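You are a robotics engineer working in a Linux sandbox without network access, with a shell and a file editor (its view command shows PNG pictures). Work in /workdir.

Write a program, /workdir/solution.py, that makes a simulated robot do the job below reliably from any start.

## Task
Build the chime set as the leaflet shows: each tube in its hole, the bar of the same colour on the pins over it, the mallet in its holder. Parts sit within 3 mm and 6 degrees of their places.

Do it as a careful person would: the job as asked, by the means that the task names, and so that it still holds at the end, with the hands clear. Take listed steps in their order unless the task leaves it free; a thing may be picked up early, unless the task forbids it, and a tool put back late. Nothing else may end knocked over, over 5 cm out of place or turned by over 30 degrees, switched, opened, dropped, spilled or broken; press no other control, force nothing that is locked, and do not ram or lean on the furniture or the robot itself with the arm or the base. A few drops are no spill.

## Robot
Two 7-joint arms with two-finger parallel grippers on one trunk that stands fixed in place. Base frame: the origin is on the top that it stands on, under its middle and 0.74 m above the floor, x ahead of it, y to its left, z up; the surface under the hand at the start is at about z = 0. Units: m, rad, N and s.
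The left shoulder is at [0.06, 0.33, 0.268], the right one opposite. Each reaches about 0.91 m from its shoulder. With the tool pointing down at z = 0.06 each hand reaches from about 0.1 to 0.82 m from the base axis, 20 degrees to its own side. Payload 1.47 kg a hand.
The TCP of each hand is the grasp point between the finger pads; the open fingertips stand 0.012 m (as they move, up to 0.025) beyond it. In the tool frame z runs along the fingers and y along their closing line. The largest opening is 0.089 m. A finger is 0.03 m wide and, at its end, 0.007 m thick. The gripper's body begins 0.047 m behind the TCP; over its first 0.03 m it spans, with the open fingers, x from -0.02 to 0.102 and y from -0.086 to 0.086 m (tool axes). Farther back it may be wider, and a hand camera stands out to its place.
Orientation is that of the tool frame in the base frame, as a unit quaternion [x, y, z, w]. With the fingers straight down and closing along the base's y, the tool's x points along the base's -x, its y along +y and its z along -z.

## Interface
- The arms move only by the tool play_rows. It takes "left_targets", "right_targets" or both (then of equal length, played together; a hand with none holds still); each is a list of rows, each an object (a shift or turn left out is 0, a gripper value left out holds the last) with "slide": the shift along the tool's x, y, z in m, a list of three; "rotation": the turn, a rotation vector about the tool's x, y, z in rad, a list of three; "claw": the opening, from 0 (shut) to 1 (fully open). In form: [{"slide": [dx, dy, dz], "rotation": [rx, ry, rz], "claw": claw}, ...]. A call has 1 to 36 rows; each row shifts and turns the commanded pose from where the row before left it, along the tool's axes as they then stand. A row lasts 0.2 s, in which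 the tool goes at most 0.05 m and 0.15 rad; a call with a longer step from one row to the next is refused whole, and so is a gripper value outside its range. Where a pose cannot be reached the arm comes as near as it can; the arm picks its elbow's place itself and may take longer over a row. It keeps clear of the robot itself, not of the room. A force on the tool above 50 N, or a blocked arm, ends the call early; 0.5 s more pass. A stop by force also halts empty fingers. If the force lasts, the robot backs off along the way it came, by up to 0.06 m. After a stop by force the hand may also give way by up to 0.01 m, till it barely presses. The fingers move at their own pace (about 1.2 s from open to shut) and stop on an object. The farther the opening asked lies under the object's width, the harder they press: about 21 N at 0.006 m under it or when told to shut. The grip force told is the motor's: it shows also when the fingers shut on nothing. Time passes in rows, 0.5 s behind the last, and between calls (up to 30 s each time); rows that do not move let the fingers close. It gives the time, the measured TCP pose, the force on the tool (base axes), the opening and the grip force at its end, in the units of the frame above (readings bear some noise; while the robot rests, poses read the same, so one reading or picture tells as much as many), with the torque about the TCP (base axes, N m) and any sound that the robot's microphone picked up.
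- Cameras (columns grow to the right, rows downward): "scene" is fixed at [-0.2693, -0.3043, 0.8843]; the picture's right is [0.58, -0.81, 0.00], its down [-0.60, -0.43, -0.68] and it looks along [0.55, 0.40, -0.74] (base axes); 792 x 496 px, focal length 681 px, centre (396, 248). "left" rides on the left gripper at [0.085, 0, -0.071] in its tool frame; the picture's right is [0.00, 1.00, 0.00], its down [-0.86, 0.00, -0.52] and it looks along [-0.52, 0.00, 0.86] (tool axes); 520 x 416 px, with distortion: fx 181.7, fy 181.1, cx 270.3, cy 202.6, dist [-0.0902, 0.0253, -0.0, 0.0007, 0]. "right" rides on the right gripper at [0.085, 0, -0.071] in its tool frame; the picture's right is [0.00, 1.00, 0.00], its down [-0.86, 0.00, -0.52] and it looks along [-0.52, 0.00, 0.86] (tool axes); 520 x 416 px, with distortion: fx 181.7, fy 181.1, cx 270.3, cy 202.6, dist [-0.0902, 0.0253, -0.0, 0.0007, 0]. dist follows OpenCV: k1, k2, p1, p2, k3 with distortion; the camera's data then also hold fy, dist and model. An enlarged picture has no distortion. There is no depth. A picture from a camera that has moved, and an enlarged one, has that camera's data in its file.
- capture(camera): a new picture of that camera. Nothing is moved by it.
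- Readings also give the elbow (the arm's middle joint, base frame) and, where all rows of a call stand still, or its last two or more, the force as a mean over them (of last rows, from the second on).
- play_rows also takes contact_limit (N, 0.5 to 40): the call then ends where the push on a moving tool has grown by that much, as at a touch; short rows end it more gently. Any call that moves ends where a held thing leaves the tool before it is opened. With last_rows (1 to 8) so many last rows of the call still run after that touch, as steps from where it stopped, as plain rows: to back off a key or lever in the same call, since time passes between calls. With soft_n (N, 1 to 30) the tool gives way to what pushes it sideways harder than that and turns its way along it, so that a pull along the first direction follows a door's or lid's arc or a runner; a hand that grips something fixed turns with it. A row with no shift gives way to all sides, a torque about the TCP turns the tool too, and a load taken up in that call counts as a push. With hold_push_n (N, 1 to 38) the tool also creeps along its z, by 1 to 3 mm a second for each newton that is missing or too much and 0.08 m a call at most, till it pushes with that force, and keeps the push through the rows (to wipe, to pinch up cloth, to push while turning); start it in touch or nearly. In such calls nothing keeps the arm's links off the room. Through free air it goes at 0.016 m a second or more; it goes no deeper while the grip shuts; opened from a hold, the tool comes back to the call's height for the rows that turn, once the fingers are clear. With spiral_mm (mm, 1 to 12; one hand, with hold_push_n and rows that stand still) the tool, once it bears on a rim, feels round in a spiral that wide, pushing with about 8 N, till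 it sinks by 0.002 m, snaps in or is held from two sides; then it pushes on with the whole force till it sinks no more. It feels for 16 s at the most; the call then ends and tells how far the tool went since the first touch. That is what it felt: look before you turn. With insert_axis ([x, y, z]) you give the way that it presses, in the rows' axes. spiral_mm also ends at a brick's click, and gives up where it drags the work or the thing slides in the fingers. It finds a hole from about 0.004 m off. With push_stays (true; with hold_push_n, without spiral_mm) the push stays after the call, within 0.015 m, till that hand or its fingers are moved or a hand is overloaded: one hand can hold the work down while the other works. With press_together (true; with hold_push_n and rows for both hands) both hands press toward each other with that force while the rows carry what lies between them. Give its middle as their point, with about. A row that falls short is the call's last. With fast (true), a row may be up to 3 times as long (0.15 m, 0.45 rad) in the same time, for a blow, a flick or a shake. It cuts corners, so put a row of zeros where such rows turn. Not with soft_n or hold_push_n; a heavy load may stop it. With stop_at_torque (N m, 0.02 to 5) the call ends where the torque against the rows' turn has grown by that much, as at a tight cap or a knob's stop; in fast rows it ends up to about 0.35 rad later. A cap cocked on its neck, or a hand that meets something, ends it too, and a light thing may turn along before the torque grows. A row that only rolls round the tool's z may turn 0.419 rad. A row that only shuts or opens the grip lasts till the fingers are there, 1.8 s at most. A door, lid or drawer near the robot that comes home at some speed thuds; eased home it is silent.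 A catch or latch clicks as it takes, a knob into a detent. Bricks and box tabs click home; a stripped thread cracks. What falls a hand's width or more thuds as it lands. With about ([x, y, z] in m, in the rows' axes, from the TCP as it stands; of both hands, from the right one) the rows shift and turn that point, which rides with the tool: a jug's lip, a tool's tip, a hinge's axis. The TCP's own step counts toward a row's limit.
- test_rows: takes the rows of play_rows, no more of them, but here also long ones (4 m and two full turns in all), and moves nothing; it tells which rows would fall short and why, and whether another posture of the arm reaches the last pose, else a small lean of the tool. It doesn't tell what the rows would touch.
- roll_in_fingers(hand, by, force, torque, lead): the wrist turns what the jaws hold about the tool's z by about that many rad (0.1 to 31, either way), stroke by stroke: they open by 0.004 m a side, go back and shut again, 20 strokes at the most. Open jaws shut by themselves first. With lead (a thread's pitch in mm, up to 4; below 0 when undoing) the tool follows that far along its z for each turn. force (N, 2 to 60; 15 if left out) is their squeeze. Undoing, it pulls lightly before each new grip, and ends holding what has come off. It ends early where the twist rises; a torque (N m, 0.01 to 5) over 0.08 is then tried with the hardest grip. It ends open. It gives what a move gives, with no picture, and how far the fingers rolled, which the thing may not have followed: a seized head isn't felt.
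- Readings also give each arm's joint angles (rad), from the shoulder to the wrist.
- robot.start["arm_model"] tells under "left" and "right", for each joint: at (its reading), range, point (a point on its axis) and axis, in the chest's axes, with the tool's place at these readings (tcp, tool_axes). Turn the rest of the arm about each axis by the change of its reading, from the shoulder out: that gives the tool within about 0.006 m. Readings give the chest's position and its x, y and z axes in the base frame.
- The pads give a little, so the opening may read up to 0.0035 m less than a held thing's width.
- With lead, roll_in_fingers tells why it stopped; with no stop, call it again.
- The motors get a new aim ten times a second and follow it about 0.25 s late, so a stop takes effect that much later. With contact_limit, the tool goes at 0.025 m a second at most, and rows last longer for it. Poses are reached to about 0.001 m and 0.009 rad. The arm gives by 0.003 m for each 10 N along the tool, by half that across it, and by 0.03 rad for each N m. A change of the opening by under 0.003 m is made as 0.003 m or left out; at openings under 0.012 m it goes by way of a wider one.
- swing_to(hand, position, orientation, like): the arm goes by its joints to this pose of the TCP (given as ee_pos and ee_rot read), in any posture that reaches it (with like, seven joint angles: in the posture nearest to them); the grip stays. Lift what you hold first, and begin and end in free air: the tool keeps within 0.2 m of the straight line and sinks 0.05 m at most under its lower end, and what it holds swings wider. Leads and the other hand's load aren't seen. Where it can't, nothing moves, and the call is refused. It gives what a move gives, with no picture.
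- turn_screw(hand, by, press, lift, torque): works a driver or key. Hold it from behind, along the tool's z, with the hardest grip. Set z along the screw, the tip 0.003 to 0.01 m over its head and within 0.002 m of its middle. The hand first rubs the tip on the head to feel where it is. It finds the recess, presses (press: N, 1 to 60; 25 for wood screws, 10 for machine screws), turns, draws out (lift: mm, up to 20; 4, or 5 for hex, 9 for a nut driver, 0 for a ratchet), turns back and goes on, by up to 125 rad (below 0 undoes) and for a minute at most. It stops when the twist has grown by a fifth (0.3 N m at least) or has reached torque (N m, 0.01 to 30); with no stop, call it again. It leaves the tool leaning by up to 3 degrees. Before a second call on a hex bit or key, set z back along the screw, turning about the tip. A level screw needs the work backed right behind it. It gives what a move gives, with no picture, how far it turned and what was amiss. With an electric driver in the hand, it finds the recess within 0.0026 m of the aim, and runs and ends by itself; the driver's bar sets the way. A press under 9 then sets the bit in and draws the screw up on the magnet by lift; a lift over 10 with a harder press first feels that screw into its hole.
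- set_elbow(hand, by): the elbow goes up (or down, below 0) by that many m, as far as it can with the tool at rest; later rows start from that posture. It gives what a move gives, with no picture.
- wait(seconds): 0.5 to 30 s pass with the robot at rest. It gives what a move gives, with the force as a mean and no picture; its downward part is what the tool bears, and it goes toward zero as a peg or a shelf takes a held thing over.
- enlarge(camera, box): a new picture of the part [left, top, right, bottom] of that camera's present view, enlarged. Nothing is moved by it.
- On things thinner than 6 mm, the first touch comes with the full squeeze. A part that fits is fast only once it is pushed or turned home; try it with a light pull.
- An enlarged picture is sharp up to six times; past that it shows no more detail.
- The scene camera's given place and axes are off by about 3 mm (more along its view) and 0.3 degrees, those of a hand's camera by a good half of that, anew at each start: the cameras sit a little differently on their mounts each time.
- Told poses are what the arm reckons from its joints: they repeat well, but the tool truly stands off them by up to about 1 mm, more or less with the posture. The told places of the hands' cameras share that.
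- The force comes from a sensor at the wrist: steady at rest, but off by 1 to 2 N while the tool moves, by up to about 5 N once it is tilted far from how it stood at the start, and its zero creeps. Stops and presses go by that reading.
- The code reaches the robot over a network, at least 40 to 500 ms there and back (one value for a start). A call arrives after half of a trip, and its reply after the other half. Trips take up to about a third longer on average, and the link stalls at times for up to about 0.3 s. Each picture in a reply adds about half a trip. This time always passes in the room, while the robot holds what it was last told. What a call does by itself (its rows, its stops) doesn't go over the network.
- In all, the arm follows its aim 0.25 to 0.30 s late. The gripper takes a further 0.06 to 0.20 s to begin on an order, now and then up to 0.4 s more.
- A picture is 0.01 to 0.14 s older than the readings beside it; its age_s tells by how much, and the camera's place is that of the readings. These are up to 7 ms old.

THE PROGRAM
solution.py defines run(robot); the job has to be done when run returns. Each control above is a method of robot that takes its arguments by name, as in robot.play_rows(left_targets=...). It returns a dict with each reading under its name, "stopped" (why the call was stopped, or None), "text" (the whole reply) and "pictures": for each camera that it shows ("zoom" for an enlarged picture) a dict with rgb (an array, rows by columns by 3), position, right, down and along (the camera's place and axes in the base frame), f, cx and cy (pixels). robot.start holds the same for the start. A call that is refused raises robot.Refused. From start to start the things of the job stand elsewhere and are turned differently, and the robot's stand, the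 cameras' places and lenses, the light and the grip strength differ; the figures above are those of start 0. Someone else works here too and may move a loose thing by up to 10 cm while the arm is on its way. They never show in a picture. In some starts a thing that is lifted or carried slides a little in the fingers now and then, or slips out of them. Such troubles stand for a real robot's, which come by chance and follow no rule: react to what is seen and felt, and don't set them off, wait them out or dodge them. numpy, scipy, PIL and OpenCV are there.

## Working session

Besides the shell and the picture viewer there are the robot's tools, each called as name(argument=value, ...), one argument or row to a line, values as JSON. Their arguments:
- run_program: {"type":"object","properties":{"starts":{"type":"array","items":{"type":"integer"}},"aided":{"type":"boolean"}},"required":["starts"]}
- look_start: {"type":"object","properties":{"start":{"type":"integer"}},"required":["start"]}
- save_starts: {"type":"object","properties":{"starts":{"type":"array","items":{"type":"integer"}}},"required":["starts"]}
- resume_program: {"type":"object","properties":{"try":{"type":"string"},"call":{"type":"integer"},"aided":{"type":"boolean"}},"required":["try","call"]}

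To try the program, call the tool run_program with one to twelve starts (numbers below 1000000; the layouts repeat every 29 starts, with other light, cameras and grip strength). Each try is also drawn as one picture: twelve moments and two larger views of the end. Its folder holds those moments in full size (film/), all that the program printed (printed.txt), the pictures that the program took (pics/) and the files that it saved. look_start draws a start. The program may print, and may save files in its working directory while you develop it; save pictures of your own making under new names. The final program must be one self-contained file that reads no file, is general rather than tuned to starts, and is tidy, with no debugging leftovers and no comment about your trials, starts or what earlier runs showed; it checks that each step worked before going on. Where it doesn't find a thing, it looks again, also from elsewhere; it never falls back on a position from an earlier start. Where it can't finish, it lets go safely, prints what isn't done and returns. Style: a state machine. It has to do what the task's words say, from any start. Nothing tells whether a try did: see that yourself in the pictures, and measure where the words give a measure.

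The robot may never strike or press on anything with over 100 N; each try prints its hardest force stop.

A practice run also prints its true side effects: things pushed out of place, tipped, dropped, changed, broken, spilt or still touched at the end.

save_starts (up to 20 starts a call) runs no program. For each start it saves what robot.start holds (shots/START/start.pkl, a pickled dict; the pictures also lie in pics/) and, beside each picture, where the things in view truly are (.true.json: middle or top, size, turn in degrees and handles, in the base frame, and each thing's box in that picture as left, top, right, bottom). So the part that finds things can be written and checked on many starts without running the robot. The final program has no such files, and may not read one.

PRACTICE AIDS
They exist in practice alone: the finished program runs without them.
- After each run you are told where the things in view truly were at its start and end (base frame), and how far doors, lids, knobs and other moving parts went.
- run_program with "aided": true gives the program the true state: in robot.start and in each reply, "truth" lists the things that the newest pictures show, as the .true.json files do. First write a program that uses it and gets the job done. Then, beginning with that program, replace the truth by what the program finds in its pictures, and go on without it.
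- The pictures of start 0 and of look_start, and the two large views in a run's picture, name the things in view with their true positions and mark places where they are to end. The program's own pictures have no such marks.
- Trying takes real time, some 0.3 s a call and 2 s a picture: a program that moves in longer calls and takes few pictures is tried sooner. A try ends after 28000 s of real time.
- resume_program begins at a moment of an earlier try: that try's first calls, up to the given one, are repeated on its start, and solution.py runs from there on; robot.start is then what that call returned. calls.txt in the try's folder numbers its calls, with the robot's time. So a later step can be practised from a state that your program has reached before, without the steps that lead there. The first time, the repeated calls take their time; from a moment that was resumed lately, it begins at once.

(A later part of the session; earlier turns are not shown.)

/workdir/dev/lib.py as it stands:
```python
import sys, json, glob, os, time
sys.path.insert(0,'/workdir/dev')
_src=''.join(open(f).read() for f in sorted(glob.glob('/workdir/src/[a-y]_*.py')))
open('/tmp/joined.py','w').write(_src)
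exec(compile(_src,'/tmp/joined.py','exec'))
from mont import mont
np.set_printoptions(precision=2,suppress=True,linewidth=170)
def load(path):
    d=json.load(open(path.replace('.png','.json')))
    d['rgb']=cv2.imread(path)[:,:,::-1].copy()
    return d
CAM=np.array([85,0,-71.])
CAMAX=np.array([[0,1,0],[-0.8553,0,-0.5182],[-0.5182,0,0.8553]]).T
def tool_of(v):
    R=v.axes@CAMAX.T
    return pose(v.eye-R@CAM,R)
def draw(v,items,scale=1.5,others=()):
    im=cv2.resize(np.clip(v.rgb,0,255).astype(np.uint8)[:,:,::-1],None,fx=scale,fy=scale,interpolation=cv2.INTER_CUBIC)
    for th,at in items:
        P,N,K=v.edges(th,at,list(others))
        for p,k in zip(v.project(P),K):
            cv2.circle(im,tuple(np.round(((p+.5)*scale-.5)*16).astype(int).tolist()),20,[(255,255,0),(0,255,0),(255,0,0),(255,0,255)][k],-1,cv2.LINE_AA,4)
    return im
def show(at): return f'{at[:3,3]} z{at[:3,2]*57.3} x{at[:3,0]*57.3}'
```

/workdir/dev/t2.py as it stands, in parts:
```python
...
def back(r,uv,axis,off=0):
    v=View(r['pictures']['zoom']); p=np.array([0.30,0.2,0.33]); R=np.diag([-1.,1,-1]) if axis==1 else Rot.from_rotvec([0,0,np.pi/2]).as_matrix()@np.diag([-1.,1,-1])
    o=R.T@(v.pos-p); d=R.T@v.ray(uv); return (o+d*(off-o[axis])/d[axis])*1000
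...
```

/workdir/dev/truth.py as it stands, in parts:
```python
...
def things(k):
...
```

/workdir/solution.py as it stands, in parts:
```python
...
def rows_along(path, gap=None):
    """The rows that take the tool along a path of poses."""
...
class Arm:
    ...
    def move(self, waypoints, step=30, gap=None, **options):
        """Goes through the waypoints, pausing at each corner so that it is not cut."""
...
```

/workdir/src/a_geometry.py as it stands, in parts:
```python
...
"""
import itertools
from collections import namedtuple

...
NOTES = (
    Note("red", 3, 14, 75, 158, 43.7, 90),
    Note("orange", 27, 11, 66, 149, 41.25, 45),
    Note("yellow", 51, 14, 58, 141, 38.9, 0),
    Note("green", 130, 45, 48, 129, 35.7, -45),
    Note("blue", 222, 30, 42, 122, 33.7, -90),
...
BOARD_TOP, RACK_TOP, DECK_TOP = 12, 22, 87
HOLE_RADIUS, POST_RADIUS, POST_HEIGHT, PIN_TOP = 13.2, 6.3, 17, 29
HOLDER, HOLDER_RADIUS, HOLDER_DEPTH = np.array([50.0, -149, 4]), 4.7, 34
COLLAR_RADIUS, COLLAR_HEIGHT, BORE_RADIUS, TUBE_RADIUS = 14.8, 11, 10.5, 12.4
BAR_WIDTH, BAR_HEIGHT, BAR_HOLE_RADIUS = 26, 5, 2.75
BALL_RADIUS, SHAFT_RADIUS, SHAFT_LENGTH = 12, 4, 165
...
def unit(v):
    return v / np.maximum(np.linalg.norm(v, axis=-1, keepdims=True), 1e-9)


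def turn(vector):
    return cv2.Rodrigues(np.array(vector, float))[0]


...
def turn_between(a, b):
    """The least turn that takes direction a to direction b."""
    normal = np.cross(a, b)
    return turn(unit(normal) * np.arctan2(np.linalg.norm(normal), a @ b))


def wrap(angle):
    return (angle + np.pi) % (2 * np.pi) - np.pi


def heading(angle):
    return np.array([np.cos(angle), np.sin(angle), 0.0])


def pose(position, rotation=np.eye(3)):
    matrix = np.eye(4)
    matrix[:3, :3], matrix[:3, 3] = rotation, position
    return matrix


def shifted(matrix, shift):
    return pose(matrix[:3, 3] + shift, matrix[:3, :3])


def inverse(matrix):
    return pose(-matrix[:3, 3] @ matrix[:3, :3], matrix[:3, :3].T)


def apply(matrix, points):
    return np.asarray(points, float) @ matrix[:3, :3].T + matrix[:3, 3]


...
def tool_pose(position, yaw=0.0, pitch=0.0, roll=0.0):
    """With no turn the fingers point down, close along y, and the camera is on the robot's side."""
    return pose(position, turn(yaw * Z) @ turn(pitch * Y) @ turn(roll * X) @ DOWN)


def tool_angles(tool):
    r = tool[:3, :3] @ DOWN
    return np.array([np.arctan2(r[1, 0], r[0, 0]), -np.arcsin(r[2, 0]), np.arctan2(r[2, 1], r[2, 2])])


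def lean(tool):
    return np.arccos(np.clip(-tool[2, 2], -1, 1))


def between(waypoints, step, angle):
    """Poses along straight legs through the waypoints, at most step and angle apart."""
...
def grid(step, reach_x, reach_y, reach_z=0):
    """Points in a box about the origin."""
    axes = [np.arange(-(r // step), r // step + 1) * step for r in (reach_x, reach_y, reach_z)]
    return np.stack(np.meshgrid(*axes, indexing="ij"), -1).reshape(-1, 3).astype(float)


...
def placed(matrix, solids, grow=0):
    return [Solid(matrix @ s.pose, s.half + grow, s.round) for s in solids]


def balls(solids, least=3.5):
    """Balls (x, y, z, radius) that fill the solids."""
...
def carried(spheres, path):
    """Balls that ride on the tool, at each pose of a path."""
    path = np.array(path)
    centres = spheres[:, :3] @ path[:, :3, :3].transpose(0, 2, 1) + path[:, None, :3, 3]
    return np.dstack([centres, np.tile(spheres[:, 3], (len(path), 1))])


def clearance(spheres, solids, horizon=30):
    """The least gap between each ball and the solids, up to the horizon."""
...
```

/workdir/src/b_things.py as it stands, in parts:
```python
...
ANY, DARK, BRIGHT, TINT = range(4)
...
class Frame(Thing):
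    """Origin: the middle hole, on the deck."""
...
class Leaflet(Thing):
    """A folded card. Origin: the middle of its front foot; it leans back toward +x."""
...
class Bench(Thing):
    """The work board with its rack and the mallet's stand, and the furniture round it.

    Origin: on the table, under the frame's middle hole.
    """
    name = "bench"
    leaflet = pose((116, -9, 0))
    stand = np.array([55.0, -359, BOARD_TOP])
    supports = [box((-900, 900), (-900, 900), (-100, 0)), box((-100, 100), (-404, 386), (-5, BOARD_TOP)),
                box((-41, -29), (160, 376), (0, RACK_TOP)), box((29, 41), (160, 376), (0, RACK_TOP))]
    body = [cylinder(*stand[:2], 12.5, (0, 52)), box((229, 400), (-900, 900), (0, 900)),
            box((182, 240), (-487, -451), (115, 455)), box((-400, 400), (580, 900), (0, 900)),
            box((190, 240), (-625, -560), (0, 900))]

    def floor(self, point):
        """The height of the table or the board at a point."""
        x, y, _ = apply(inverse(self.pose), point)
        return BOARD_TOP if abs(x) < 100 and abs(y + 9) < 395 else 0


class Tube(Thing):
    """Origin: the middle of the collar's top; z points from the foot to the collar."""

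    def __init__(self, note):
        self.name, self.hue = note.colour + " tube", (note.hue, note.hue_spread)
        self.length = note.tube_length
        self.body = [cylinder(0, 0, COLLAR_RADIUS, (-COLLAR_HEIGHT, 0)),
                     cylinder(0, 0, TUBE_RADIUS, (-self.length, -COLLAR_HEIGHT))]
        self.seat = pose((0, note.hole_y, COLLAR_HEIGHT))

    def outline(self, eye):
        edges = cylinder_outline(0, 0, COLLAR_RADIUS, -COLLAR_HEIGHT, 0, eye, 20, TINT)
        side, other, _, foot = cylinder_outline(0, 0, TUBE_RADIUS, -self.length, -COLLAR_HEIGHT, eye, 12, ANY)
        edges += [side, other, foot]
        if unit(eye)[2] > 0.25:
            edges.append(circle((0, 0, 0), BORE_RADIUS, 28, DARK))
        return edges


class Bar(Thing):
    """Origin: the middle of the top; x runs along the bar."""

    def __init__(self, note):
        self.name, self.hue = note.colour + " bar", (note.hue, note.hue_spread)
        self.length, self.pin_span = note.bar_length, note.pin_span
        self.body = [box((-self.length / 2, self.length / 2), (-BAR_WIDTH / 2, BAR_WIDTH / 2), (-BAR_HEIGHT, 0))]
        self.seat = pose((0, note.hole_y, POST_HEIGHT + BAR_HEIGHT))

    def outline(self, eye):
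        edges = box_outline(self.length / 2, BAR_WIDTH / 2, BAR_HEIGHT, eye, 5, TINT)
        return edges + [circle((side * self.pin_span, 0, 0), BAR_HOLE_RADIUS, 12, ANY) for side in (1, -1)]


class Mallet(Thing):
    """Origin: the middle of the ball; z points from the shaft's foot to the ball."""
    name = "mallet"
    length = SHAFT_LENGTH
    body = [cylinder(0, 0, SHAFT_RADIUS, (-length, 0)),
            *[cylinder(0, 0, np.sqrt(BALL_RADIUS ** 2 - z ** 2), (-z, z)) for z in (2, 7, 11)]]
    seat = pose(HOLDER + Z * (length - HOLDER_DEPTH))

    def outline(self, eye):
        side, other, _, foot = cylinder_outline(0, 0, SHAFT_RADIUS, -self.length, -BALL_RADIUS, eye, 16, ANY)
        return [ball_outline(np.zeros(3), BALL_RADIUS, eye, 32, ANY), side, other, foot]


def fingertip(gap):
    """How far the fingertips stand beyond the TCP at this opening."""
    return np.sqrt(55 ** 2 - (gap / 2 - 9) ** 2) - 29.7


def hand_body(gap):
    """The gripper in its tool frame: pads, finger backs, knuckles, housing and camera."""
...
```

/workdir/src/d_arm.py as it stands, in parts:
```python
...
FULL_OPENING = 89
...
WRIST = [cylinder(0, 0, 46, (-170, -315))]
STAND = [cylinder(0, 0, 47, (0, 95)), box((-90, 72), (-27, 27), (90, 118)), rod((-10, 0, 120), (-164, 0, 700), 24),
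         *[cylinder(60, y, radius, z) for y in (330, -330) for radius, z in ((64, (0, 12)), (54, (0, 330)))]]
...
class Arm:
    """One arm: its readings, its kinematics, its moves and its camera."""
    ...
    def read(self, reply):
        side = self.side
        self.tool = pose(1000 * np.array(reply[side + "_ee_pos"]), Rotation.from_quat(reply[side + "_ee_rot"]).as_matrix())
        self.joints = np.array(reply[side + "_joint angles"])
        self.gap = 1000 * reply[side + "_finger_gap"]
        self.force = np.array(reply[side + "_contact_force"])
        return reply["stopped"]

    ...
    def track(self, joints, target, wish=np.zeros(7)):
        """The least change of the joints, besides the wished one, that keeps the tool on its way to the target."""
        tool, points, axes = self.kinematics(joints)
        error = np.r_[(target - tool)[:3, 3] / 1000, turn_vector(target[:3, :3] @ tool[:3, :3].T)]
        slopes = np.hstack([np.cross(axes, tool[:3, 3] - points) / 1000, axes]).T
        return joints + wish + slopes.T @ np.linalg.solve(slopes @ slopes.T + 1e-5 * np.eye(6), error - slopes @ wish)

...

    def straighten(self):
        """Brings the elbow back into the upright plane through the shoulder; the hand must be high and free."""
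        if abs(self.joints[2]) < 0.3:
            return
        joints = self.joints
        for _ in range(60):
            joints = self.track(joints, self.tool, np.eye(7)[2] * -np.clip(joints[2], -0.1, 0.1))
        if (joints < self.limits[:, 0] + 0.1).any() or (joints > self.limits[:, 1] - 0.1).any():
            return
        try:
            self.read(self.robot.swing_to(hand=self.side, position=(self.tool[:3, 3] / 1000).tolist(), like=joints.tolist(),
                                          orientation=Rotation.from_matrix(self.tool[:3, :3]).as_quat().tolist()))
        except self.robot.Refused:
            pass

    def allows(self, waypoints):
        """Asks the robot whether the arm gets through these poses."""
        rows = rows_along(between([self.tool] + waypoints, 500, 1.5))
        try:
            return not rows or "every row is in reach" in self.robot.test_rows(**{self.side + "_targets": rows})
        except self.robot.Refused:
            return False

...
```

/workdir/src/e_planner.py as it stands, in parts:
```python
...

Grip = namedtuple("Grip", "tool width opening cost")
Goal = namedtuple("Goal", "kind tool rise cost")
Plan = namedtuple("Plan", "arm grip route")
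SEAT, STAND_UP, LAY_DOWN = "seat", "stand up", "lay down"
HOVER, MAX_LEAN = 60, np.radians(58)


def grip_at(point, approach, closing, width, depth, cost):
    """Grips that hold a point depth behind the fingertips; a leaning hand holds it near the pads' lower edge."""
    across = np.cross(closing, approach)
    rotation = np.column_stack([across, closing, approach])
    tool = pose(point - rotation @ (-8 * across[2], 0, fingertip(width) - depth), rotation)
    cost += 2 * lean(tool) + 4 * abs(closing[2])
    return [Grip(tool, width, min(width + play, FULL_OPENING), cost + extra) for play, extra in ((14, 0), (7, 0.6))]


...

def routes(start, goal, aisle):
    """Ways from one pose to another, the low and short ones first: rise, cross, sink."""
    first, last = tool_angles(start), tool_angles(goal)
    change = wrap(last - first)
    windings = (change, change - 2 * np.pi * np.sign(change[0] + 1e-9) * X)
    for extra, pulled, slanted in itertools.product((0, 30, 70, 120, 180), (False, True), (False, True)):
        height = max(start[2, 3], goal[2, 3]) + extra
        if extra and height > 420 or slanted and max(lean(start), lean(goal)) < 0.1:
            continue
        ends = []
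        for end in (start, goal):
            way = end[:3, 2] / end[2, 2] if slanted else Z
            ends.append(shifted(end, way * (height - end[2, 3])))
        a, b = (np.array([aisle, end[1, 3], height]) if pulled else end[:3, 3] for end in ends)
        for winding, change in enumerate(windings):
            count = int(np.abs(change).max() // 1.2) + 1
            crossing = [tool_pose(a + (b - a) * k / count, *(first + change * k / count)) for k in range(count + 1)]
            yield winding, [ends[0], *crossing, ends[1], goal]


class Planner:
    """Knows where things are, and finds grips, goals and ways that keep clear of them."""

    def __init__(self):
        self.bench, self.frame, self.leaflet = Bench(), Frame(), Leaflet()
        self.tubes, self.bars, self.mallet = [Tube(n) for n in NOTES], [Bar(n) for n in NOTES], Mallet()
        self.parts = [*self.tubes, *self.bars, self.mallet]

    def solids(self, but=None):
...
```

```bash
cd /workdir; python3 - <<'EOF'
p='src/b_things.py'; s=open(p).read()
s=s.replace('''class Tube(Thing):
    """Origin: the middle of the collar's top; z points from the foot to the collar."""
''','''class Part(Thing):
    """A thing that goes onto the frame: foot first, down by travel from the mouth of its seat."""
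    seat, foot, travel = np.eye(4), np.zeros(3), 0
    tries = 0


class Tube(Part):
    """Origin: the middle of the collar's top; z points from the foot to the collar."""
''')
s=s.replace('''        self.seat = pose((0, note.hole_y, COLLAR_HEIGHT))
''','''        self.seat = pose((0, note.hole_y, COLLAR_HEIGHT))
        self.foot, self.travel = -self.length * Z, self.length - COLLAR_HEIGHT

    def lying(self, middle, direction):
        """The pose in which it lies on a surface at middle, with its collar toward the direction."""
        axis = unit(direction + Z * (COLLAR_RADIUS - TUBE_RADIUS) / self.travel)
        foot = middle - direction * self.length / 2 + TUBE_RADIUS * Z
        return pose(foot + axis * self.length, turn_between(Z, axis))
''')
s=s.replace("class Bar(Thing)","class Bar(Part)").replace("class Mallet(Thing)","class Mallet(Part)")
s=s.replace('''        self.seat = pose((0, note.hole_y, POST_HEIGHT + BAR_HEIGHT))
''','''        self.seat = pose((0, note.hole_y, POST_HEIGHT + BAR_HEIGHT))
        self.foot, self.travel = -BAR_HEIGHT * Z, PIN_TOP - POST_HEIGHT
''')
s=s.replace('''    seat = pose(HOLDER + Z * (length - HOLDER_DEPTH))
''','''    seat = pose(HOLDER + Z * (length - HOLDER_DEPTH))
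    foot, travel = -length * Z, HOLDER_DEPTH
''')
s=s.replace("BALL_RADIUS, eye, 32, ANY)","BALL_RADIUS, eye, 32, DARK)")
open(p,'w').write(s)
p='src/e_planner.py'; s=open(p).read()
a=s.index("class Planner:")
s=s[:a]+'''class Bay:
    """Knows where things are, and finds grips, goals and ways that keep clear of them."""

    def __init__(self):
        self.bench, self.frame, self.leaflet = Bench(), Frame(), Leaflet()
        self.tubes, self.bars, self.mallet = [Tube(n) for n in NOTES], [Bar(n) for n in NOTES], Mallet()
        self.parts = [*self.tubes, *self.bars, self.mallet]
        self.lying_place = None

    def solids(self, but=None):
        return [s for thing in (self.bench, self.frame, self.leaflet, *self.parts) if thing is not but
                for s in thing.solids()]

    def supports(self):
        return placed(self.bench.pose, self.bench.supports)

    def seat(self, part):
        return self.frame.pose @ part.seat

    def seated(self, part):
        if part.pose is None:
            return False
        off, mouth = inverse(self.seat(part)) @ part.pose, part.foot + part.travel * Z
        miss = apply(off, mouth) - mouth
        aligned = min(off[2, 2], abs(off[0, 0]) if isinstance(part, Bar) else 1)
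        return np.hypot(*miss[:2]) < 2.5 and abs(miss[2]) < 2.5 and aligned > np.cos(np.radians(5))

    def lift(self, part, tool):
        """The way out of a grip: up until the part is free of any hole, stand or pins, then back."""
        foot = apply(part.pose, part.foot)
        rim = DECK_TOP + (PIN_TOP if isinstance(part, Bar) else HOLDER[2])
        if np.hypot(*(foot - self.frame.pose[:3, 3])[:2] / (75, 170)) > 1.25:
            rim = Bench.stand_top if isinstance(part, Mallet) else 0
        free = shifted(tool, Z * (8 + (max(rim - foot[2], 0) if part.pose[2, 2] > 0.9 else 0)))
        return [free, backed(free, 30)]

    def room(self, spheres, tools, part):
        """For each tool pose the gap between the balls and the things about; -1 if they touch the bench top."""
        spheres = carried(spheres, tools)
        return np.where(clearance(spheres, self.supports(), 2).min(1) > 0.5,
                        clearance(spheres, self.solids(part) + STAND, 10).min(1), -1)

    def follow(self, arm, joints, waypoints, part=None):
        """The joints after a move, or None if it is out of reach or takes a link too near to a thing."""
        followed = arm.follow(joints, waypoints)
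        if followed is not None and clearance(followed[1], self.solids(part) + self.supports()).min() > 3:
            return followed[0]
        return None

    def routes(self, arm, joints, start, goal, spheres, part=None):
        """Free ways to the goal, each with the joints at its end."""
        obstacles = self.solids(part) + self.supports() + STAND
        margin = min(12, clearance(carried(spheres, [start, goal]), obstacles).min() - 1.5)
        misses = [0, 0]
        for winding, waypoints in crossings(start, goal, max(self.bench.pose[0, 3] - 15, 250)):
            if misses[winding] >= 4:
                continue
            end = self.follow(arm, joints, [start] + waypoints, part)
            if end is None:
                misses[winding] += 1
            elif clearance(carried(spheres, between([start] + waypoints, 12, 0.08)), obstacles).min() > margin:
                yield waypoints, end

    def spots(self, part):
        """Level, free places on the board where a tube can be set down, the roomiest first."""
        places = apply(self.bench.pose, grid(35, 70, 105) + (0, -265, BOARD_TOP))
        room = clearance(np.column_stack([places + 30 * Z, np.zeros(len(places))]), self.solids(part) + STAND, 150)
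        return [places[k] for k in np.argsort(-room)[:6] if room[k] > 45]

    def goals(self, part, kind, grip):
        """Tool poses that put a part, held in this grip, onto its seat or onto a free spot; the best first."""
        held = inverse(grip.held)
        if kind == LAY_DOWN:
            place, rise = self.lying_place, 35
            sideways = (place[:3, :3] @ held[:3, :3])[:, 2]
            axis = place[:3, 2]
            spin = turn_between(unit(sideways - axis * (axis @ sideways)), unit(axis * axis[2] - Z))
            tools = [pose(place[:3, 3], spin @ place[:3, :3]) @ held]
        else:
            places = [self.seat(part)] if kind == SEAT else [pose(spot - part.foot) for spot in self.spots(part)]
            rise = part.travel + 16 if kind == SEAT else 35
            spins = np.radians(np.arange(0, 360, 180 if isinstance(part, Bar) else 15 if kind == SEAT else 30))
            if isinstance(part, Bar):
                spins = spins[[int((grip.tool @ grip.held)[:3, 0] @ places[0][:3, 0] < 0)]]
            else:
                spins = spins - tool_angles(held)[0]
            tools = [place @ pose((0, 0, 0), turn(spin * Z)) @ held for place in places for spin in spins]
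        tools = [tool for tool in tools if lean(tool) < MAX_LEAN + 0.1]
        spheres = hand_balls(grip.width + RELEASE_PLAY)
        goals = []
        for short in (0, 2, 4, 6) if kind == SEAT else (0,):
            if not tools:
                break
            gaps = self.room(spheres, [shifted(tool, short * Z) for tool in tools], part)
            for tool, gap in zip(tools, gaps):
                yaw = tool_angles(tool)[0]
                cost = 0.3 * abs(wrap(yaw - tool_angles(grip.tool)[0])) + 0.1 * (short - gap)
                if gap > 1:
                    goals.append(Goal(kind, shifted(tool, short * Z), rise - short,
                                      cost + 2 * (kind == SEAT) * abs(np.sin(yaw))))
            tools = [tool for tool, gap in zip(tools, gaps) if gap <= 1]
        return sorted(goals, key=lambda goal: goal.cost)

    def carries(self, arm, joints, start, part, grip, goals):
        """The goals that the loaded hand can get to, each with its way."""
        hand = hand_balls(grip.width)
        loaded = np.vstack([hand, balls(placed(grip.held, part.body), 5)])
        for goal in goals:
            above = shifted(goal.tool, goal.rise * Z)
            if self.room(hand, between([above, goal.tool], 8, 1) + [backed(goal.tool, HOVER)], part).min() < 1:
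                continue
            for route, end in itertools.islice(self.routes(arm, joints, start, above, loaded, part), 2):
                if self.follow(arm, end, [above, goal.tool, backed(goal.tool, HOVER)], part) is not None:
                    yield goal, route
                    break

    def free_grips(self, part):
        """The grips in which the open hand touches nothing; tight ones cost more."""
        grips, free = grips_for(part), []
        for opening in {grip.opening for grip in grips}:
            alike = [grip for grip in grips if grip.opening == opening]
            gaps = self.room(hand_balls(opening), [grip.tool for grip in alike], part)
            free += [grip._replace(cost=grip.cost + 2.5 * (1 - gap / 10) ** 2) for grip, gap in zip(alike, gaps) if gap > 1]
        return free

    def pick(self, arms, part, kind, allows):
        """The best arm, grip and way there from which the part can be put to a goal of this kind."""
        options = [(grip.cost + arm.effort(grip.tool), arm, grip) for grip in self.free_grips(part) for arm in arms]
        for _, arm, grip in sorted(options, key=lambda option: option[0]):
            if kind != LAY_DOWN and grip.held[2, 2] > -np.cos(MAX_LEAN + 0.1):
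                continue
            hover, lift = backed(grip.tool, HOVER), self.lift(part, grip.tool)
            if self.room(hand_balls(grip.opening), between([hover, grip.tool, *lift], 6, 1), part).min() < 1:
                continue
            goals = self.goals(part, kind, grip)
            ways = self.routes(arm, arm.joints, arm.tool, hover, hand_balls(max(grip.opening, arm.gap))) if goals else ()
            for route, joints in itertools.islice(ways, 2):
                way = route + [grip.tool, *lift]
                joints = self.follow(arm, joints, [hover, grip.tool, *lift], part)
                if joints is None or not allows(arm, way):
                    continue
                for goal, onward in itertools.islice(self.carries(arm, joints, lift[-1], part, grip, goals[:24]), 3):
                    if allows(arm, way + onward + [goal.tool]):
                        return Plan(arm, grip, route, kind)
                break
        return None

    def find_lying_place(self, arms, part, allows):
        """A pose in which the tube, once laid there, can be taken with a leaning hand and stood up."""
        actual = part.pose
        try:
            for spot, angle in itertools.product(self.spots(part), np.radians((-90, -135, 180, 135, 90, -45, 45, 0))):
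                part.pose = part.lying(spot, heading(angle))
                plan = self.pick(arms, part, STAND_UP, allows)
                if plan and self.room(hand_balls(plan.grip.opening + 20), [backed(plan.grip.tool, 6)], part)[0] >= 10:
                    return part.pose
        finally:
            part.pose = actual
        return None

    def plan(self, arms, part, allows):
        """How to take a part: straight to its seat if that can be done, else by way of a better pose."""
        plan = self.pick(arms, part, SEAT, allows) if part.pose[2, 2] > 0.9 or not isinstance(part, Tube) else None
        if plan is None and isinstance(part, Tube):
            plan = self.pick(arms, part, STAND_UP, allows)
            if plan is None:
                self.lying_place = self.find_lying_place(arms, part, allows)
                plan = self.lying_place is not None and self.pick(arms, part, LAY_DOWN, allows)
        return plan


'''
s=s.replace("def routes(start, goal, aisle)","def crossings(start, goal, aisle)")
s=s.replace('''Grip = namedtuple("Grip", "tool width opening cost")''','''Grip = namedtuple("Grip", "tool held width opening cost")''')
s=s.replace('''Plan = namedtuple("Plan", "arm grip route")''','''Plan = namedtuple("Plan", "arm grip route kind")''')
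s=s.replace("HOVER, MAX_LEAN = 60, np.radians(58)\n","""HOVER, RELEASE_PLAY, MAX_LEAN = 60, 8, np.radians(58)


@functools.cache
def hand_balls(gap):
    return balls(hand_body(gap) + WRIST)


def backed(tool, length):
    return shifted(tool, -length * tool[:3, 2])
""")
a=s.index("def grip_at("); b=s.index("def crossings(")
s=s[:a]+'''def grips_at(part, point, approach, closing, width, depth, cost):
    """Grips with a point of the part depth behind the fingertips; a leaning hand has it near the pads' low edge."""
    across = np.cross(closing, approach)
    rotation = np.column_stack([across, closing, approach])
    tool = pose(apply(part.pose, point) - rotation @ (-8 * across[2], 0, fingertip(width) - depth), rotation)
    cost += 2 * lean(tool) + 4 * abs(closing[2])
    return [Grip(tool, inverse(tool) @ part.pose, width, min(width + play, FULL_OPENING), cost + extra)
            for play, extra in ((12, 0), (7, 0.8))]


def round_grips(part, along, radius, depth, cost):
    """The grips across a round part at a point of its axis, with the closing line about level."""
    axis = part.pose[:3, 2]
    level = unit(np.cross(axis, Z if abs(axis[2]) < 0.99 else X))
    grips = []
    for spin in np.radians(np.arange(0, 360, 15)):
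        closing = turn(spin * axis) @ level
        for slant in np.radians(np.arange(-180, 180, 7.5 if abs(axis[2]) < 0.7 else 15)):
            approach = turn(slant * closing) @ -axis
            if abs(closing[2]) < 0.3 and -approach[2] > np.cos(MAX_LEAN):
                grips += grips_at(part, along * Z, approach, closing, 2 * radius, depth, cost)
    return grips


def grips_for(part):
    _, across, axis = part.pose[:3, :3].T
    if isinstance(part, Mallet):
        return round_grips(part, 0, BALL_RADIUS, 16 if axis[2] > 0.7 else 7, 0)
    grips = []
    if isinstance(part, Bar):
        for sense, slant, depth in itertools.product((1, -1), (0, 0.25, -0.25, 0.5, -0.5), (5, 3.4, 1.9)):
            grips += grips_at(part, part.foot / 2, turn(slant * across) @ -axis, sense * across,
                              BAR_WIDTH, depth, 0.7 * (5 - depth) + 2 * abs(slant))
        return grips
    if axis[2] > -0.5:
        grips += round_grips(part, -COLLAR_HEIGHT / 2, COLLAR_RADIUS, 8, 0)
    if axis[2] < 0.5:
        grips += round_grips(part, 9 - part.length, TUBE_RADIUS, 6, 0.8)
    if abs(axis[2]) < 0.3:
        for sense, slant in itertools.product((1, -1), (0, 0.2, -0.2, 0.4, -0.4, 0.6, -0.6)):
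            grips += grips_at(part, part.foot / 2, turn(slant * axis) @ unit(axis * axis[2] - Z), sense * axis,
                              part.length, 7, 1.0)
    return grips


'''+s[b:]
open(p,'w').write(s)
p='src/a_geometry.py'; s=open(p).read()
s=s.replace("import itertools\n","import functools\nimport itertools\n")
open(p,'w').write(s)
p='src/b_things.py'; s=open(p).read()
s=s.replace("stand = np.array([55.0, -359, BOARD_TOP])","stand, stand_top = np.array([55.0, -359, BOARD_TOP]), 52").replace("12.5, (0, 52))","12.5, (0, stand_top))")
open(p,'w').write(s)
p='src/d_arm.py'; s=open(p).read()
s=s.replace('''    def straighten(self):''','''    def effort(self, tool):
        """How awkward a pose is: very near or far, or with the camera toward the arm's own base."""
        outward = (tool[:3, 3] - 200 * tool[:3, 2] - self.shoulder)[:2]
        reach = np.linalg.norm(outward)
        twist = abs(wrap(tool_angles(tool)[0] + np.pi - np.arctan2(outward[1], outward[0])))
        return max(200 - reach, 0) / 50 + max(reach - 400, 0) / 150 + 0.08 * twist ** 2

    def straighten(self):''')
open(p,'w').write(s)
EOF
cat > dev/p1.py <<'EOF'
from lib import *
import pickle, truth
def world(k):
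    T=truth.things(k); bay=Bay(); b=1000*np.array(T['chime work board']['centre'])
    bay.bench.pose=pose((b[0],b[1]+9,0)); bay.frame.pose=pose((b[0],b[1]+9,87))
    l=1000*np.array(T['chime set leaflet']['centre']); bay.leaflet.pose=pose((l[0]-55,l[1],0))
    for n,t,br in zip(NOTES,bay.tubes,bay.bars):
        d=T['tube '+n.colour]; c=1000*np.array(d['centre'])
        if d['tilt']<20: t.pose=pose((c[0],c[1],1000*d['foot_top_z'][1]))
        else:
            u=heading(np.radians(d['yaw']-90)); out=(c-b)*(1,0,0) if abs(c[0]-b[0])>100 else (c-b)*(0,1,0)
            t.pose=t.lying(c*(1,1,0),u*np.sign(u@out))
        br.pose=pose((b[0],b[1]+dict(orange=189,green=233,red=277,blue=321,yellow=365)[n.colour],27))
    bay.mallet.pose=pose((b[0]+55,b[1]-350,177))
    return bay
def planar(arm):
    j=arm.joints
    for _ in range(60): j=arm.track(j,arm.tool,np.eye(7)[2]*-np.clip(j[2],-.1,.1))
    if not((j<arm.limits[:,0]+.1)|(j>arm.limits[:,1]-.1)).any(): arm.joints=j
def sim(arm,w):
    f=arm.follow(arm.joints,[arm.tool]+w); assert f is not None
    arm.joints=f[0]; arm.tool=w[-1]
def goto(bay,arm,g):
    r=next(bay.routes(arm,arm.joints,arm.tool,g,hand_balls(arm.gap)),None)
    if r is None: print('  NO ROUTE',arm.side,arm.tool[:3,3],g[:3,3]); return
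    sim(arm,r[0]); planar(arm)
def ang(t): return np.degrees(tool_angles(t)).round().astype(int)
if __name__=='__main__':
  for k in map(int,sys.argv[1:]):
    class Rb: start=pickle.load(open(f'/workdir/shots/{k}/start.pkl','rb'))
    arms=[Arm(Rb,s) for s in('left','right')]; bay=world(k); print('start',k)
    look={a.side:tool_pose(apply(bay.bench.pose,(-10,y,330)),np.pi) for a,y in zip(arms,(270,-230))}
    for a in arms:
        sim(a,[tool_pose((280,a.tool[1,3],360))]); a.gap=40; goto(bay,a,look[a.side])
    order=sorted(bay.tubes,key=lambda t:-round(t.pose[2,2]))+bay.bars+[bay.mallet]
    for part in order:
        for _ in range(4):
            t=time.time(); pl=bay.plan(arms,part,lambda a,w:True)
            if not pl: print('  FAIL',part.name,part.pose[:3,3]); break
            a,g=pl.arm,pl.grip; lift=bay.lift(part,g.tool); sim(a,pl.route+[g.tool]); q=a.joints; sim(a,lift)
            goal,route=next(bay.carries(a,a.joints,a.tool,part,g,bay.goals(part,pl.kind,g)))
            gap=bay.room(hand_balls(g.opening),[g.tool],part)[0]
            sim(a,route+[goal.tool]); part.pose=bay.seat(part) if pl.kind==SEAT else goal.tool@g.held
            if len(sys.argv)<4 or pl.kind!=SEAT or g.cost>1.5 and isinstance(part,Tube) or time.time()-t>3: print(f'  {part.name:12s} {a.side:5s} {pl.kind:8s} at{g.tool[:3,3].round()} {ang(g.tool)} w{g.width:.0f}/{g.opening:.0f} gap{gap:.1f} c{g.cost:.1f} -> {goal.tool[:3,3].round()} {ang(goal.tool)} h{max(w[2,3] for w in route):.0f} q{q.round(1)} {time.time()-t:.1f}s')
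            sim(a,[backed(goal.tool,HOVER)]); goto(bay,a,look[a.side])
            if pl.kind==SEAT: break
EOF
python3 dev/p1.py 0 2
```

```text
start 0
  red tube     right seat     at[208. -71.  98.] [-120    0    0] w30/42 gap10.0 c0.0 -> [285. 279. 113.] [180   0   0] h219 q[ 1.2 -0.4 -0.1  2.8 -0.1  0.7  0.1] 0.6s
  NO ROUTE right [285.   279.   173.49] [275. -41. 330.]
  orange tube  right seat     at[352. -27.  89.] [-120    0    0] w30/42 gap10.0 c0.0 -> [285. 234. 115.] [180   0   0] h210 q[ 0.9  0.1 -0.1  2.4  0.   0.7 -0.2] 0.4s
  yellow tube  right seat     at[ 279. -126.   81.] [-165    0    0] w30/42 gap10.0 c0.0 -> [285. 189. 115.] [-180    0    0] h202 q[ 0.9 -0.3 -0.2  2.8 -0.1  0.6  0.6] 8.2s
  green tube   left  seat     at[168. -13.  59.] [105   0   0] w30/42 gap10.0 c0.0 -> [285. 144. 115.] [180   0   0] h192 q[-0.2 -0.7  1.6  2.6  1.   0.9 -0.8] 0.5s
  blue tube    right lay down at[ 433. -123.   32.] [-12  -4   0] w30/42 gap10.0 c0.2 -> [215. -91.  44.] [-90  -4   0] h199 q[ 1.2  0.3 -0.6  2.5  0.2  0.4 -2.6] 6.4s
  blue tube    left  stand up at[215. -97.  44.] [-90  33   0] w30/42 gap10.0 c1.2 -> [201. -84.  55.] [ 30 -52   0] h210 q[-0.9 -1.8  1.3  1.6  1.3  2.1  2. ] 8.3s
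  blue tube    right seat     at[215. -76.  65.] [-120    0    0] w30/42 gap10.0 c0.0 -> [285.  99. 115.] [180   0   0] h186 q[ 1.2 -0.3 -0.2  2.9 -0.1  0.5  0. ] 0.5s
  red bar      left  seat     at[285. 457.  45.] [180   0   0] w26/38 gap2.7 c1.3 -> [285. 279. 127.] [180   0   0] h155 q[-0.5 -0.3  0.   3.   0.   0.5 -0.5] 0.1s
  FAIL orange bar [285. 369.  27.]
  yellow bar   left  seat     at[285. 545.  45.] [180   0   0] w26/38 gap2.7 c1.3 -> [285. 189. 127.] [180   0   0] h155 q[-0.6 -0.1 -0.2  2.8 -0.1  0.5 -0.7] 0.2s
  green bar    left  seat     at[285. 413.  45.] [180   0   0] w26/38 gap2.7 c1.3 -> [285. 144. 127.] [180   0   0] h155 q[-0.5 -0.4  0.2  3.1  0.1  0.5 -0.4] 0.1s
  blue bar     left  seat     at[285. 501.  45.] [180   0   0] w26/38 gap10.0 c0.0 -> [285.  99. 127.] [180   0   0] h155 q[-0.6 -0.2 -0.1  2.9 -0.1  0.5 -0.6] 0.2s
  mallet       right seat     at[ 340. -170.  186.] [-150    0    0] w24/36 gap10.0 c0.0 -> [335.  40. 231.] [180   0   0] h281 q[ 0.9 -0.5 -0.4  2.6 -0.2  1.   0.2] 0.2s
start 2
  red tube     right seat     at[ 149. -100.   98.] [-105    0    0] w30/42 gap10.0 c0.0 -> [235. 229. 113.] [180   0   0] h219 q[ 1.3 -0.6 -0.2  3.  -0.1  0.8 -0. ] 0.5s
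  orange tube  right seat     at[285. -70.  89.] [-120    0    0] w30/42 gap9.3 c0.0 -> [235. 184. 115.] [180   0   0] h210 q[ 1.2 -0.2 -0.4  2.7 -0.1  0.6 -0.1] 0.4s
  yellow tube  left  seat     at[ 120. -230.   69.] [105   0   0] w30/42 gap10.0 c0.0 -> [235. 139. 115.] [180   0   0] h202 q[-0.7 -1.1  1.9  1.8  1.1  1.2 -0.5] 0.8s
  green tube   right seat     at[238. -55.  71.] [-120    0    0] w30/42 gap10.0 c0.0 -> [235.  94. 115.] [180   0   0] h188 q[ 1.2 -0.2 -0.2  2.7 -0.1  0.6  0. ] 0.3s
  blue tube    left  lay down at[ 76. -29.  32.] [173 -27   0] w30/42 gap9.3 c1.0 -> [ 165. -137.   44.] [-90 -27   0] h109 q[-0.5 -0.7  1.8  2.4  1.2  1.3  0.3] 1.3s
  blue tube    left  stand up at[ 165. -146.   44.] [ 90 -26   0] w30/42 gap10.0 c0.9 -> [ 165. -180.   54.] [90 60  0] h89 q[-1.  -0.9  2.2  1.6  0.6  1.4 -0.6] 0.4s
  NO ROUTE left [ 165.   -127.6    84.01] [225. 409. 330.]
  blue tube    right seat     at[ 167. -194.   65.] [-135  -15    0] w30/42 gap10.0 c0.5 -> [237.  49. 115.] [-180  -15    0] h186 q[ 1.1 -0.6 -0.3  3.  -0.2  0.9  0.2] 0.6s
  FAIL red bar [235. 407.  27.]
  FAIL orange bar [235. 319.  27.]
  FAIL yellow bar [235. 495.  27.]
  FAIL green bar [235. 363.  27.]
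  FAIL blue bar [235. 451.  27.]
  mallet       right seat     at[ 290. -220.  186.] [-150    0    0] w24/36 gap10.0 c0.0 -> [285. -10. 231.] [180   0   0] h281 q[ 1.  -0.8 -0.5  2.8 -0.4  1.2  0.3] 0.2s
```

```bash
cd /workdir; cat > dev/collect1.py <<'EOF'

def run(robot):
    import pickle
    np.set_printoptions(precision=2,suppress=True,linewidth=170)
    L,R=Arm(robot,'left'),Arm(robot,'right')
    out=[]; log=[]
    def shot(arm,tag,c,r):
        v=arm.look(np.array(c)+grid(r,r,r))
        out.append(dict(tag=tag,side=arm.side,tool=arm.tool,gap=arm.gap,view=dict(v.__dict__,blinds=[],rgb=v.rgb.astype(np.float16))))
    def go(arm,*w,gap=None):
        w=list(w); f=arm.follow(arm.joints,[arm.tool]+w)
        if not arm.allows(w):
            t=robot.test_rows(**{arm.side+'_targets':rows_along(between([arm.tool]+w,500,1.5))})
            print('refused',w[-1][:3,3],tool_angles(w[-1]),f and f[0],t['text'][:400]); return False
        q0,t0=arm.joints,arm.tool
        s=arm.move(w,gap=gap); print(arm.side,w[-1][:3,3],tool_angles(w[-1]),np.round(arm.tool[:3,3]-w[-1][:3,3],1),s,arm.joints,None if f is None else np.round(f[0]-arm.joints,2))
        log.append((arm.side,q0,[t0]+w,arm.joints)); return True
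    d=np.radians
    T=lambda x,y,z,a=0,b=0,c=0: tool_pose((x,y,z),d(a),d(b),d(c))
    for arm in (L,R): go(arm,tool_pose((280,arm.tool[1,3],360)),gap=44)
    go(L,T(250,250,340,90),T(225,409,330,180)); L.straighten(); print(L.joints)
    for y in (319,363,407,451,495):
        if go(L,T(235,y,330,180),T(235,y,110,180)):
            if y==407: shot(L,'bars',(235,407,27),85)
            go(L,T(235,y,62,180))
            go(L,T(235,y,160,180),T(235,229,160,180))
        go(L,shifted(L.tool,Z*(330-L.tool[2,3])),T(225,409,330,180)); L.straighten()
    F=np.array([235,139,87.])
    for yaw in (180,135,90):
        if go(L,T(235,139,330,yaw),T(235,139,200,yaw)): shot(L,'frame',F,80)
    go(L,T(235,139,330,90),T(280,480,340,180),T(280,480,340,270))
    go(R,T(250,-150,340,-90),T(225,-91,330,-180)); R.straighten(); print(R.joints); shot(R,'survey',(235,-100,0),170)
    go(R,T(235,139,330,-180))
    for yaw in (-180,-90,0):
        if go(R,T(235,139,200,yaw)): shot(R,'frame',F,80)
    go(R,T(235,139,260,0),T(238,-55,260,0))
    for yaw in (0,-90,-180):
        for z in (190,110):
            if go(R,T(238,-55,z,yaw)): shot(R,'green',(238,-55,45),30)
        go(R,T(238,-55,190,yaw))
    go(R,T(238,-55,260,-180),T(290,-220,260,-180))
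    for yaw in (-180,-90):
        if go(R,T(290,-220,240,yaw)): shot(R,'mallet',(290,-220,150),40)
    go(R,T(200,-100,260,-90))
    for yaw in (-90,-180):
        for z in (220,150):
            if go(R,T(149,-100,z,yaw)): shot(R,'red',(149,-100,55),35)
        go(R,T(149,-100,220,yaw))
    go(R,T(225,-91,330,-180))
    pickle.dump((out,log),open('views.pkl','wb'))
EOF
cat src/[a-d]_*.py dev/collect1.py > solution.py
```

```text
(no output)
```

run_program(
  starts=[2],
)

```text
start 2: the program ran to its end; ended at 151 s after 132 calls; force stops 1, the hardest at 50 N; side effects: none; picture: runs/009_start2/film.png
truly, at the start (base frame, m): resonator tube middle [0.149, -0.1, 0.05], turned -90.0 degrees; chime bar middle [0.235, 0.407, 0.025], turned -90.0 degrees; resonator tube middle [0.285, -0.07, 0.045], turned -90.0 degrees; chime bar middle [0.235, 0.319, 0.025], turned -90.0 degrees; resonator tube middle [0.12, -0.23, 0.029], turned 123.0 degrees; chime bar middle [0.235, 0.495, 0.025], turned -90.0 degrees; resonator tube middle [0.238, -0.055, 0.036], turned -174.0 degrees; chime bar middle [0.235, 0.363, 0.025], turned -90.0 degrees; resonator tube middle [0.087, -0.03, 0.014], turned 83.0 degrees; chime bar middle [0.235, 0.451, 0.025], turned -90.0 degrees; chime mallet middle [0.29, -0.22, 0.101], turned -90.0 degrees; sliding door middle [0.49, 0.119, 0.301], slid to 0.97 (shut 0.0, open 0.97); chime set leaflet middle [0.406, 0.13, 0.149], turned -90.0 degrees; chime frame middle [0.235, 0.127, 0.064], turned -90.0 degrees; chime work board middle [0.235, 0.13, 0.026], turned -90.0 degrees
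truly, at the end (base frame, m): resonator tube middle [0.149, -0.1, 0.05], turned -90.0 degrees; chime bar middle [0.235, 0.407, 0.025], turned -90.0 degrees; resonator tube middle [0.285, -0.07, 0.045], turned -90.0 degrees; chime bar middle [0.235, 0.319, 0.025], turned -90.0 degrees; resonator tube middle [0.12, -0.23, 0.029], turned 123.0 degrees; chime bar middle [0.235, 0.495, 0.025], turned -90.0 degrees; resonator tube middle [0.238, -0.055, 0.036], turned -174.0 degrees; chime bar middle [0.235, 0.363, 0.025], turned -90.0 degrees; resonator tube middle [0.087, -0.03, 0.014], turned 83.0 degrees; chime bar middle [0.235, 0.451, 0.025], turned -90.0 degrees; chime mallet middle [0.29, -0.22, 0.101], turned -90.0 degrees; sliding door middle [0.49, 0.119, 0.301], slid to 0.97 (shut 0.0, open 0.97); chime frame middle [0.235, 0.127, 0.064], turned -90.0 degrees; chime set leaflet middle [0.406, 0.13, 0.149], turned -90.0 degrees; chime work board middle [0.235, 0.13, 0.026], turned -90.0 degrees
truly, parts that move: sliding door slides from 0 (shut) to 970 (open) mm: 970 at the start, 970 to 970 on the way, 970 at the end
7  0.28  1.04 -0.81] [ 0.01 -0.   -0.01  0.   -0.   -0.01  0.01]
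right [238. -55. 110.] [-1.57 -0.    0.  ] [ 0.4 -0.4  0.3] None [ 0.43 -0.34  0.58  2.7   0.27  0.74 -0.78] [-0.   -0.    0.01 -0.    0.01  0.   -0.01]
right [238. -55. 190.] [-1.57 -0.    0.  ] [-0.5  0.2  0. ] None [ 0.47 -0.52  0.5   2.58  0.28  1.03 -0.81] [-0.01  0.    0.01 -0.01  0.    0.01  0.  ]
right [238. -55. 190.] [-3.14 -0.    0.  ] [0.  0.4 0.2] None [ 0.12 -0.64  0.79  2.56  0.49  1.12  0.58] [ 0.01  0.01 -0.01  0.   -0.01 -0.01  0.01]
right [238. -55. 110.] [-3.14 -0.    0.  ] [-0.6 -0.8 -0.6] None [ 0.07 -0.46  0.96  2.68  0.52  0.82  0.6 ] [ 0.   -0.02  0.    0.    0.02 -0.   -0.02]
right [238. -55. 190.] [-3.14 -0.    0.  ] [-0.5 -0.5  0.4] None [ 0.13 -0.65  0.79  2.56  0.5   1.12  0.57] [ 0.    0.01 -0.01 -0.01 -0.01  0.    0.01]
right [ 290. -220.  260.] [-3.14 -0.    0.  ] [ 0.1 -0.3 -0.7] None [ 0.03 -0.84  0.3   2.59  0.23  1.37  0.2 ] [ 0. -0.  0. -0. -0.  0. -0.]
right [ 290. -220.  240.] [-3.14 -0.    0.  ] [0.4 0.2 0.6] None [ 0.04 -0.84  0.32  2.64  0.24  1.31  0.19] [-0. -0. -0.  0.  0.  0.  0.]
right [ 290. -220.  240.] [-1.57 -0.    0.  ] [-0.2  0.7  0.2] None [ 0.46 -0.79 -0.01  2.65 -0.01  1.28 -1.11] [-0.01 -0.    0.01  0.    0.01 -0.   -0.01]
right [ 200. -100.  260.] [-1.57 -0.    0.  ] [0.2 0.6 0.8] None [ 0.61 -0.78  0.32  2.56  0.23  1.34 -0.78] [ 0.02 -0.   -0.01  0.01 -0.01 -0.    0.  ]
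right [ 149. -100.  220.] [-1.57 -0.    0.  ] [-0.1 -0.3 -0.3] None [ 0.7  -0.9   0.41  2.71  0.33  1.3  -0.69] [-0.01 -0.    0.   -0.   -0.    0.   -0.01]
right [ 149. -100.  150.] [-1.57 -0.    0.  ] [-0.5 -0.3  0. ] None [ 0.74 -0.82  0.48  2.88  0.39  1.06 -0.7 ] [-0.01 -0.    0.   -0.    0.    0.01 -0.  ]
right [ 149. -100.  220.] [-1.57 -0.    0.  ] [ 0.1 -0.3  0.3] None [ 0.7  -0.9   0.41  2.71  0.33  1.3  -0.7 ] [ 0.01  0.   -0.01 -0.   -0.01 -0.    0.01]
right [ 149. -100.  220.] [-3.14 -0.    0.  ] [0.6 0.  0.3] None [ 0.31 -1.08  0.67  2.68  0.58  1.46  0.6 ] [-0.01 -0.    0.   -0.    0.01  0.01 -0.01]
right [ 149. -100.  150.] [-3.14 -0.    0.  ] [-0.6 -0.1  0. ] None [ 0.34 -1.04  0.83  2.84  0.74  1.26  0.57] [ 0.01 -0.   -0.01  0.   -0.01 -0.    0.01]
right [ 149. -100.  220.] [-3.14 -0.    0.  ] [ 0.1 -0.2 -0.4] None [ 0.31 -1.08  0.67  2.69  0.59  1.45  0.59] [-0.01 -0.01  0.   -0.   -0.    0.01 -0.  ]
right [225. -91. 330.] [-3.14 -0.    0.  ] [0.5 0.7 0.5] None [ 0.11 -0.81  0.56  2.29  0.39  1.58  0.52] [ 0.   -0.   -0.01  0.01 -0.   -0.   -0.  ]
```

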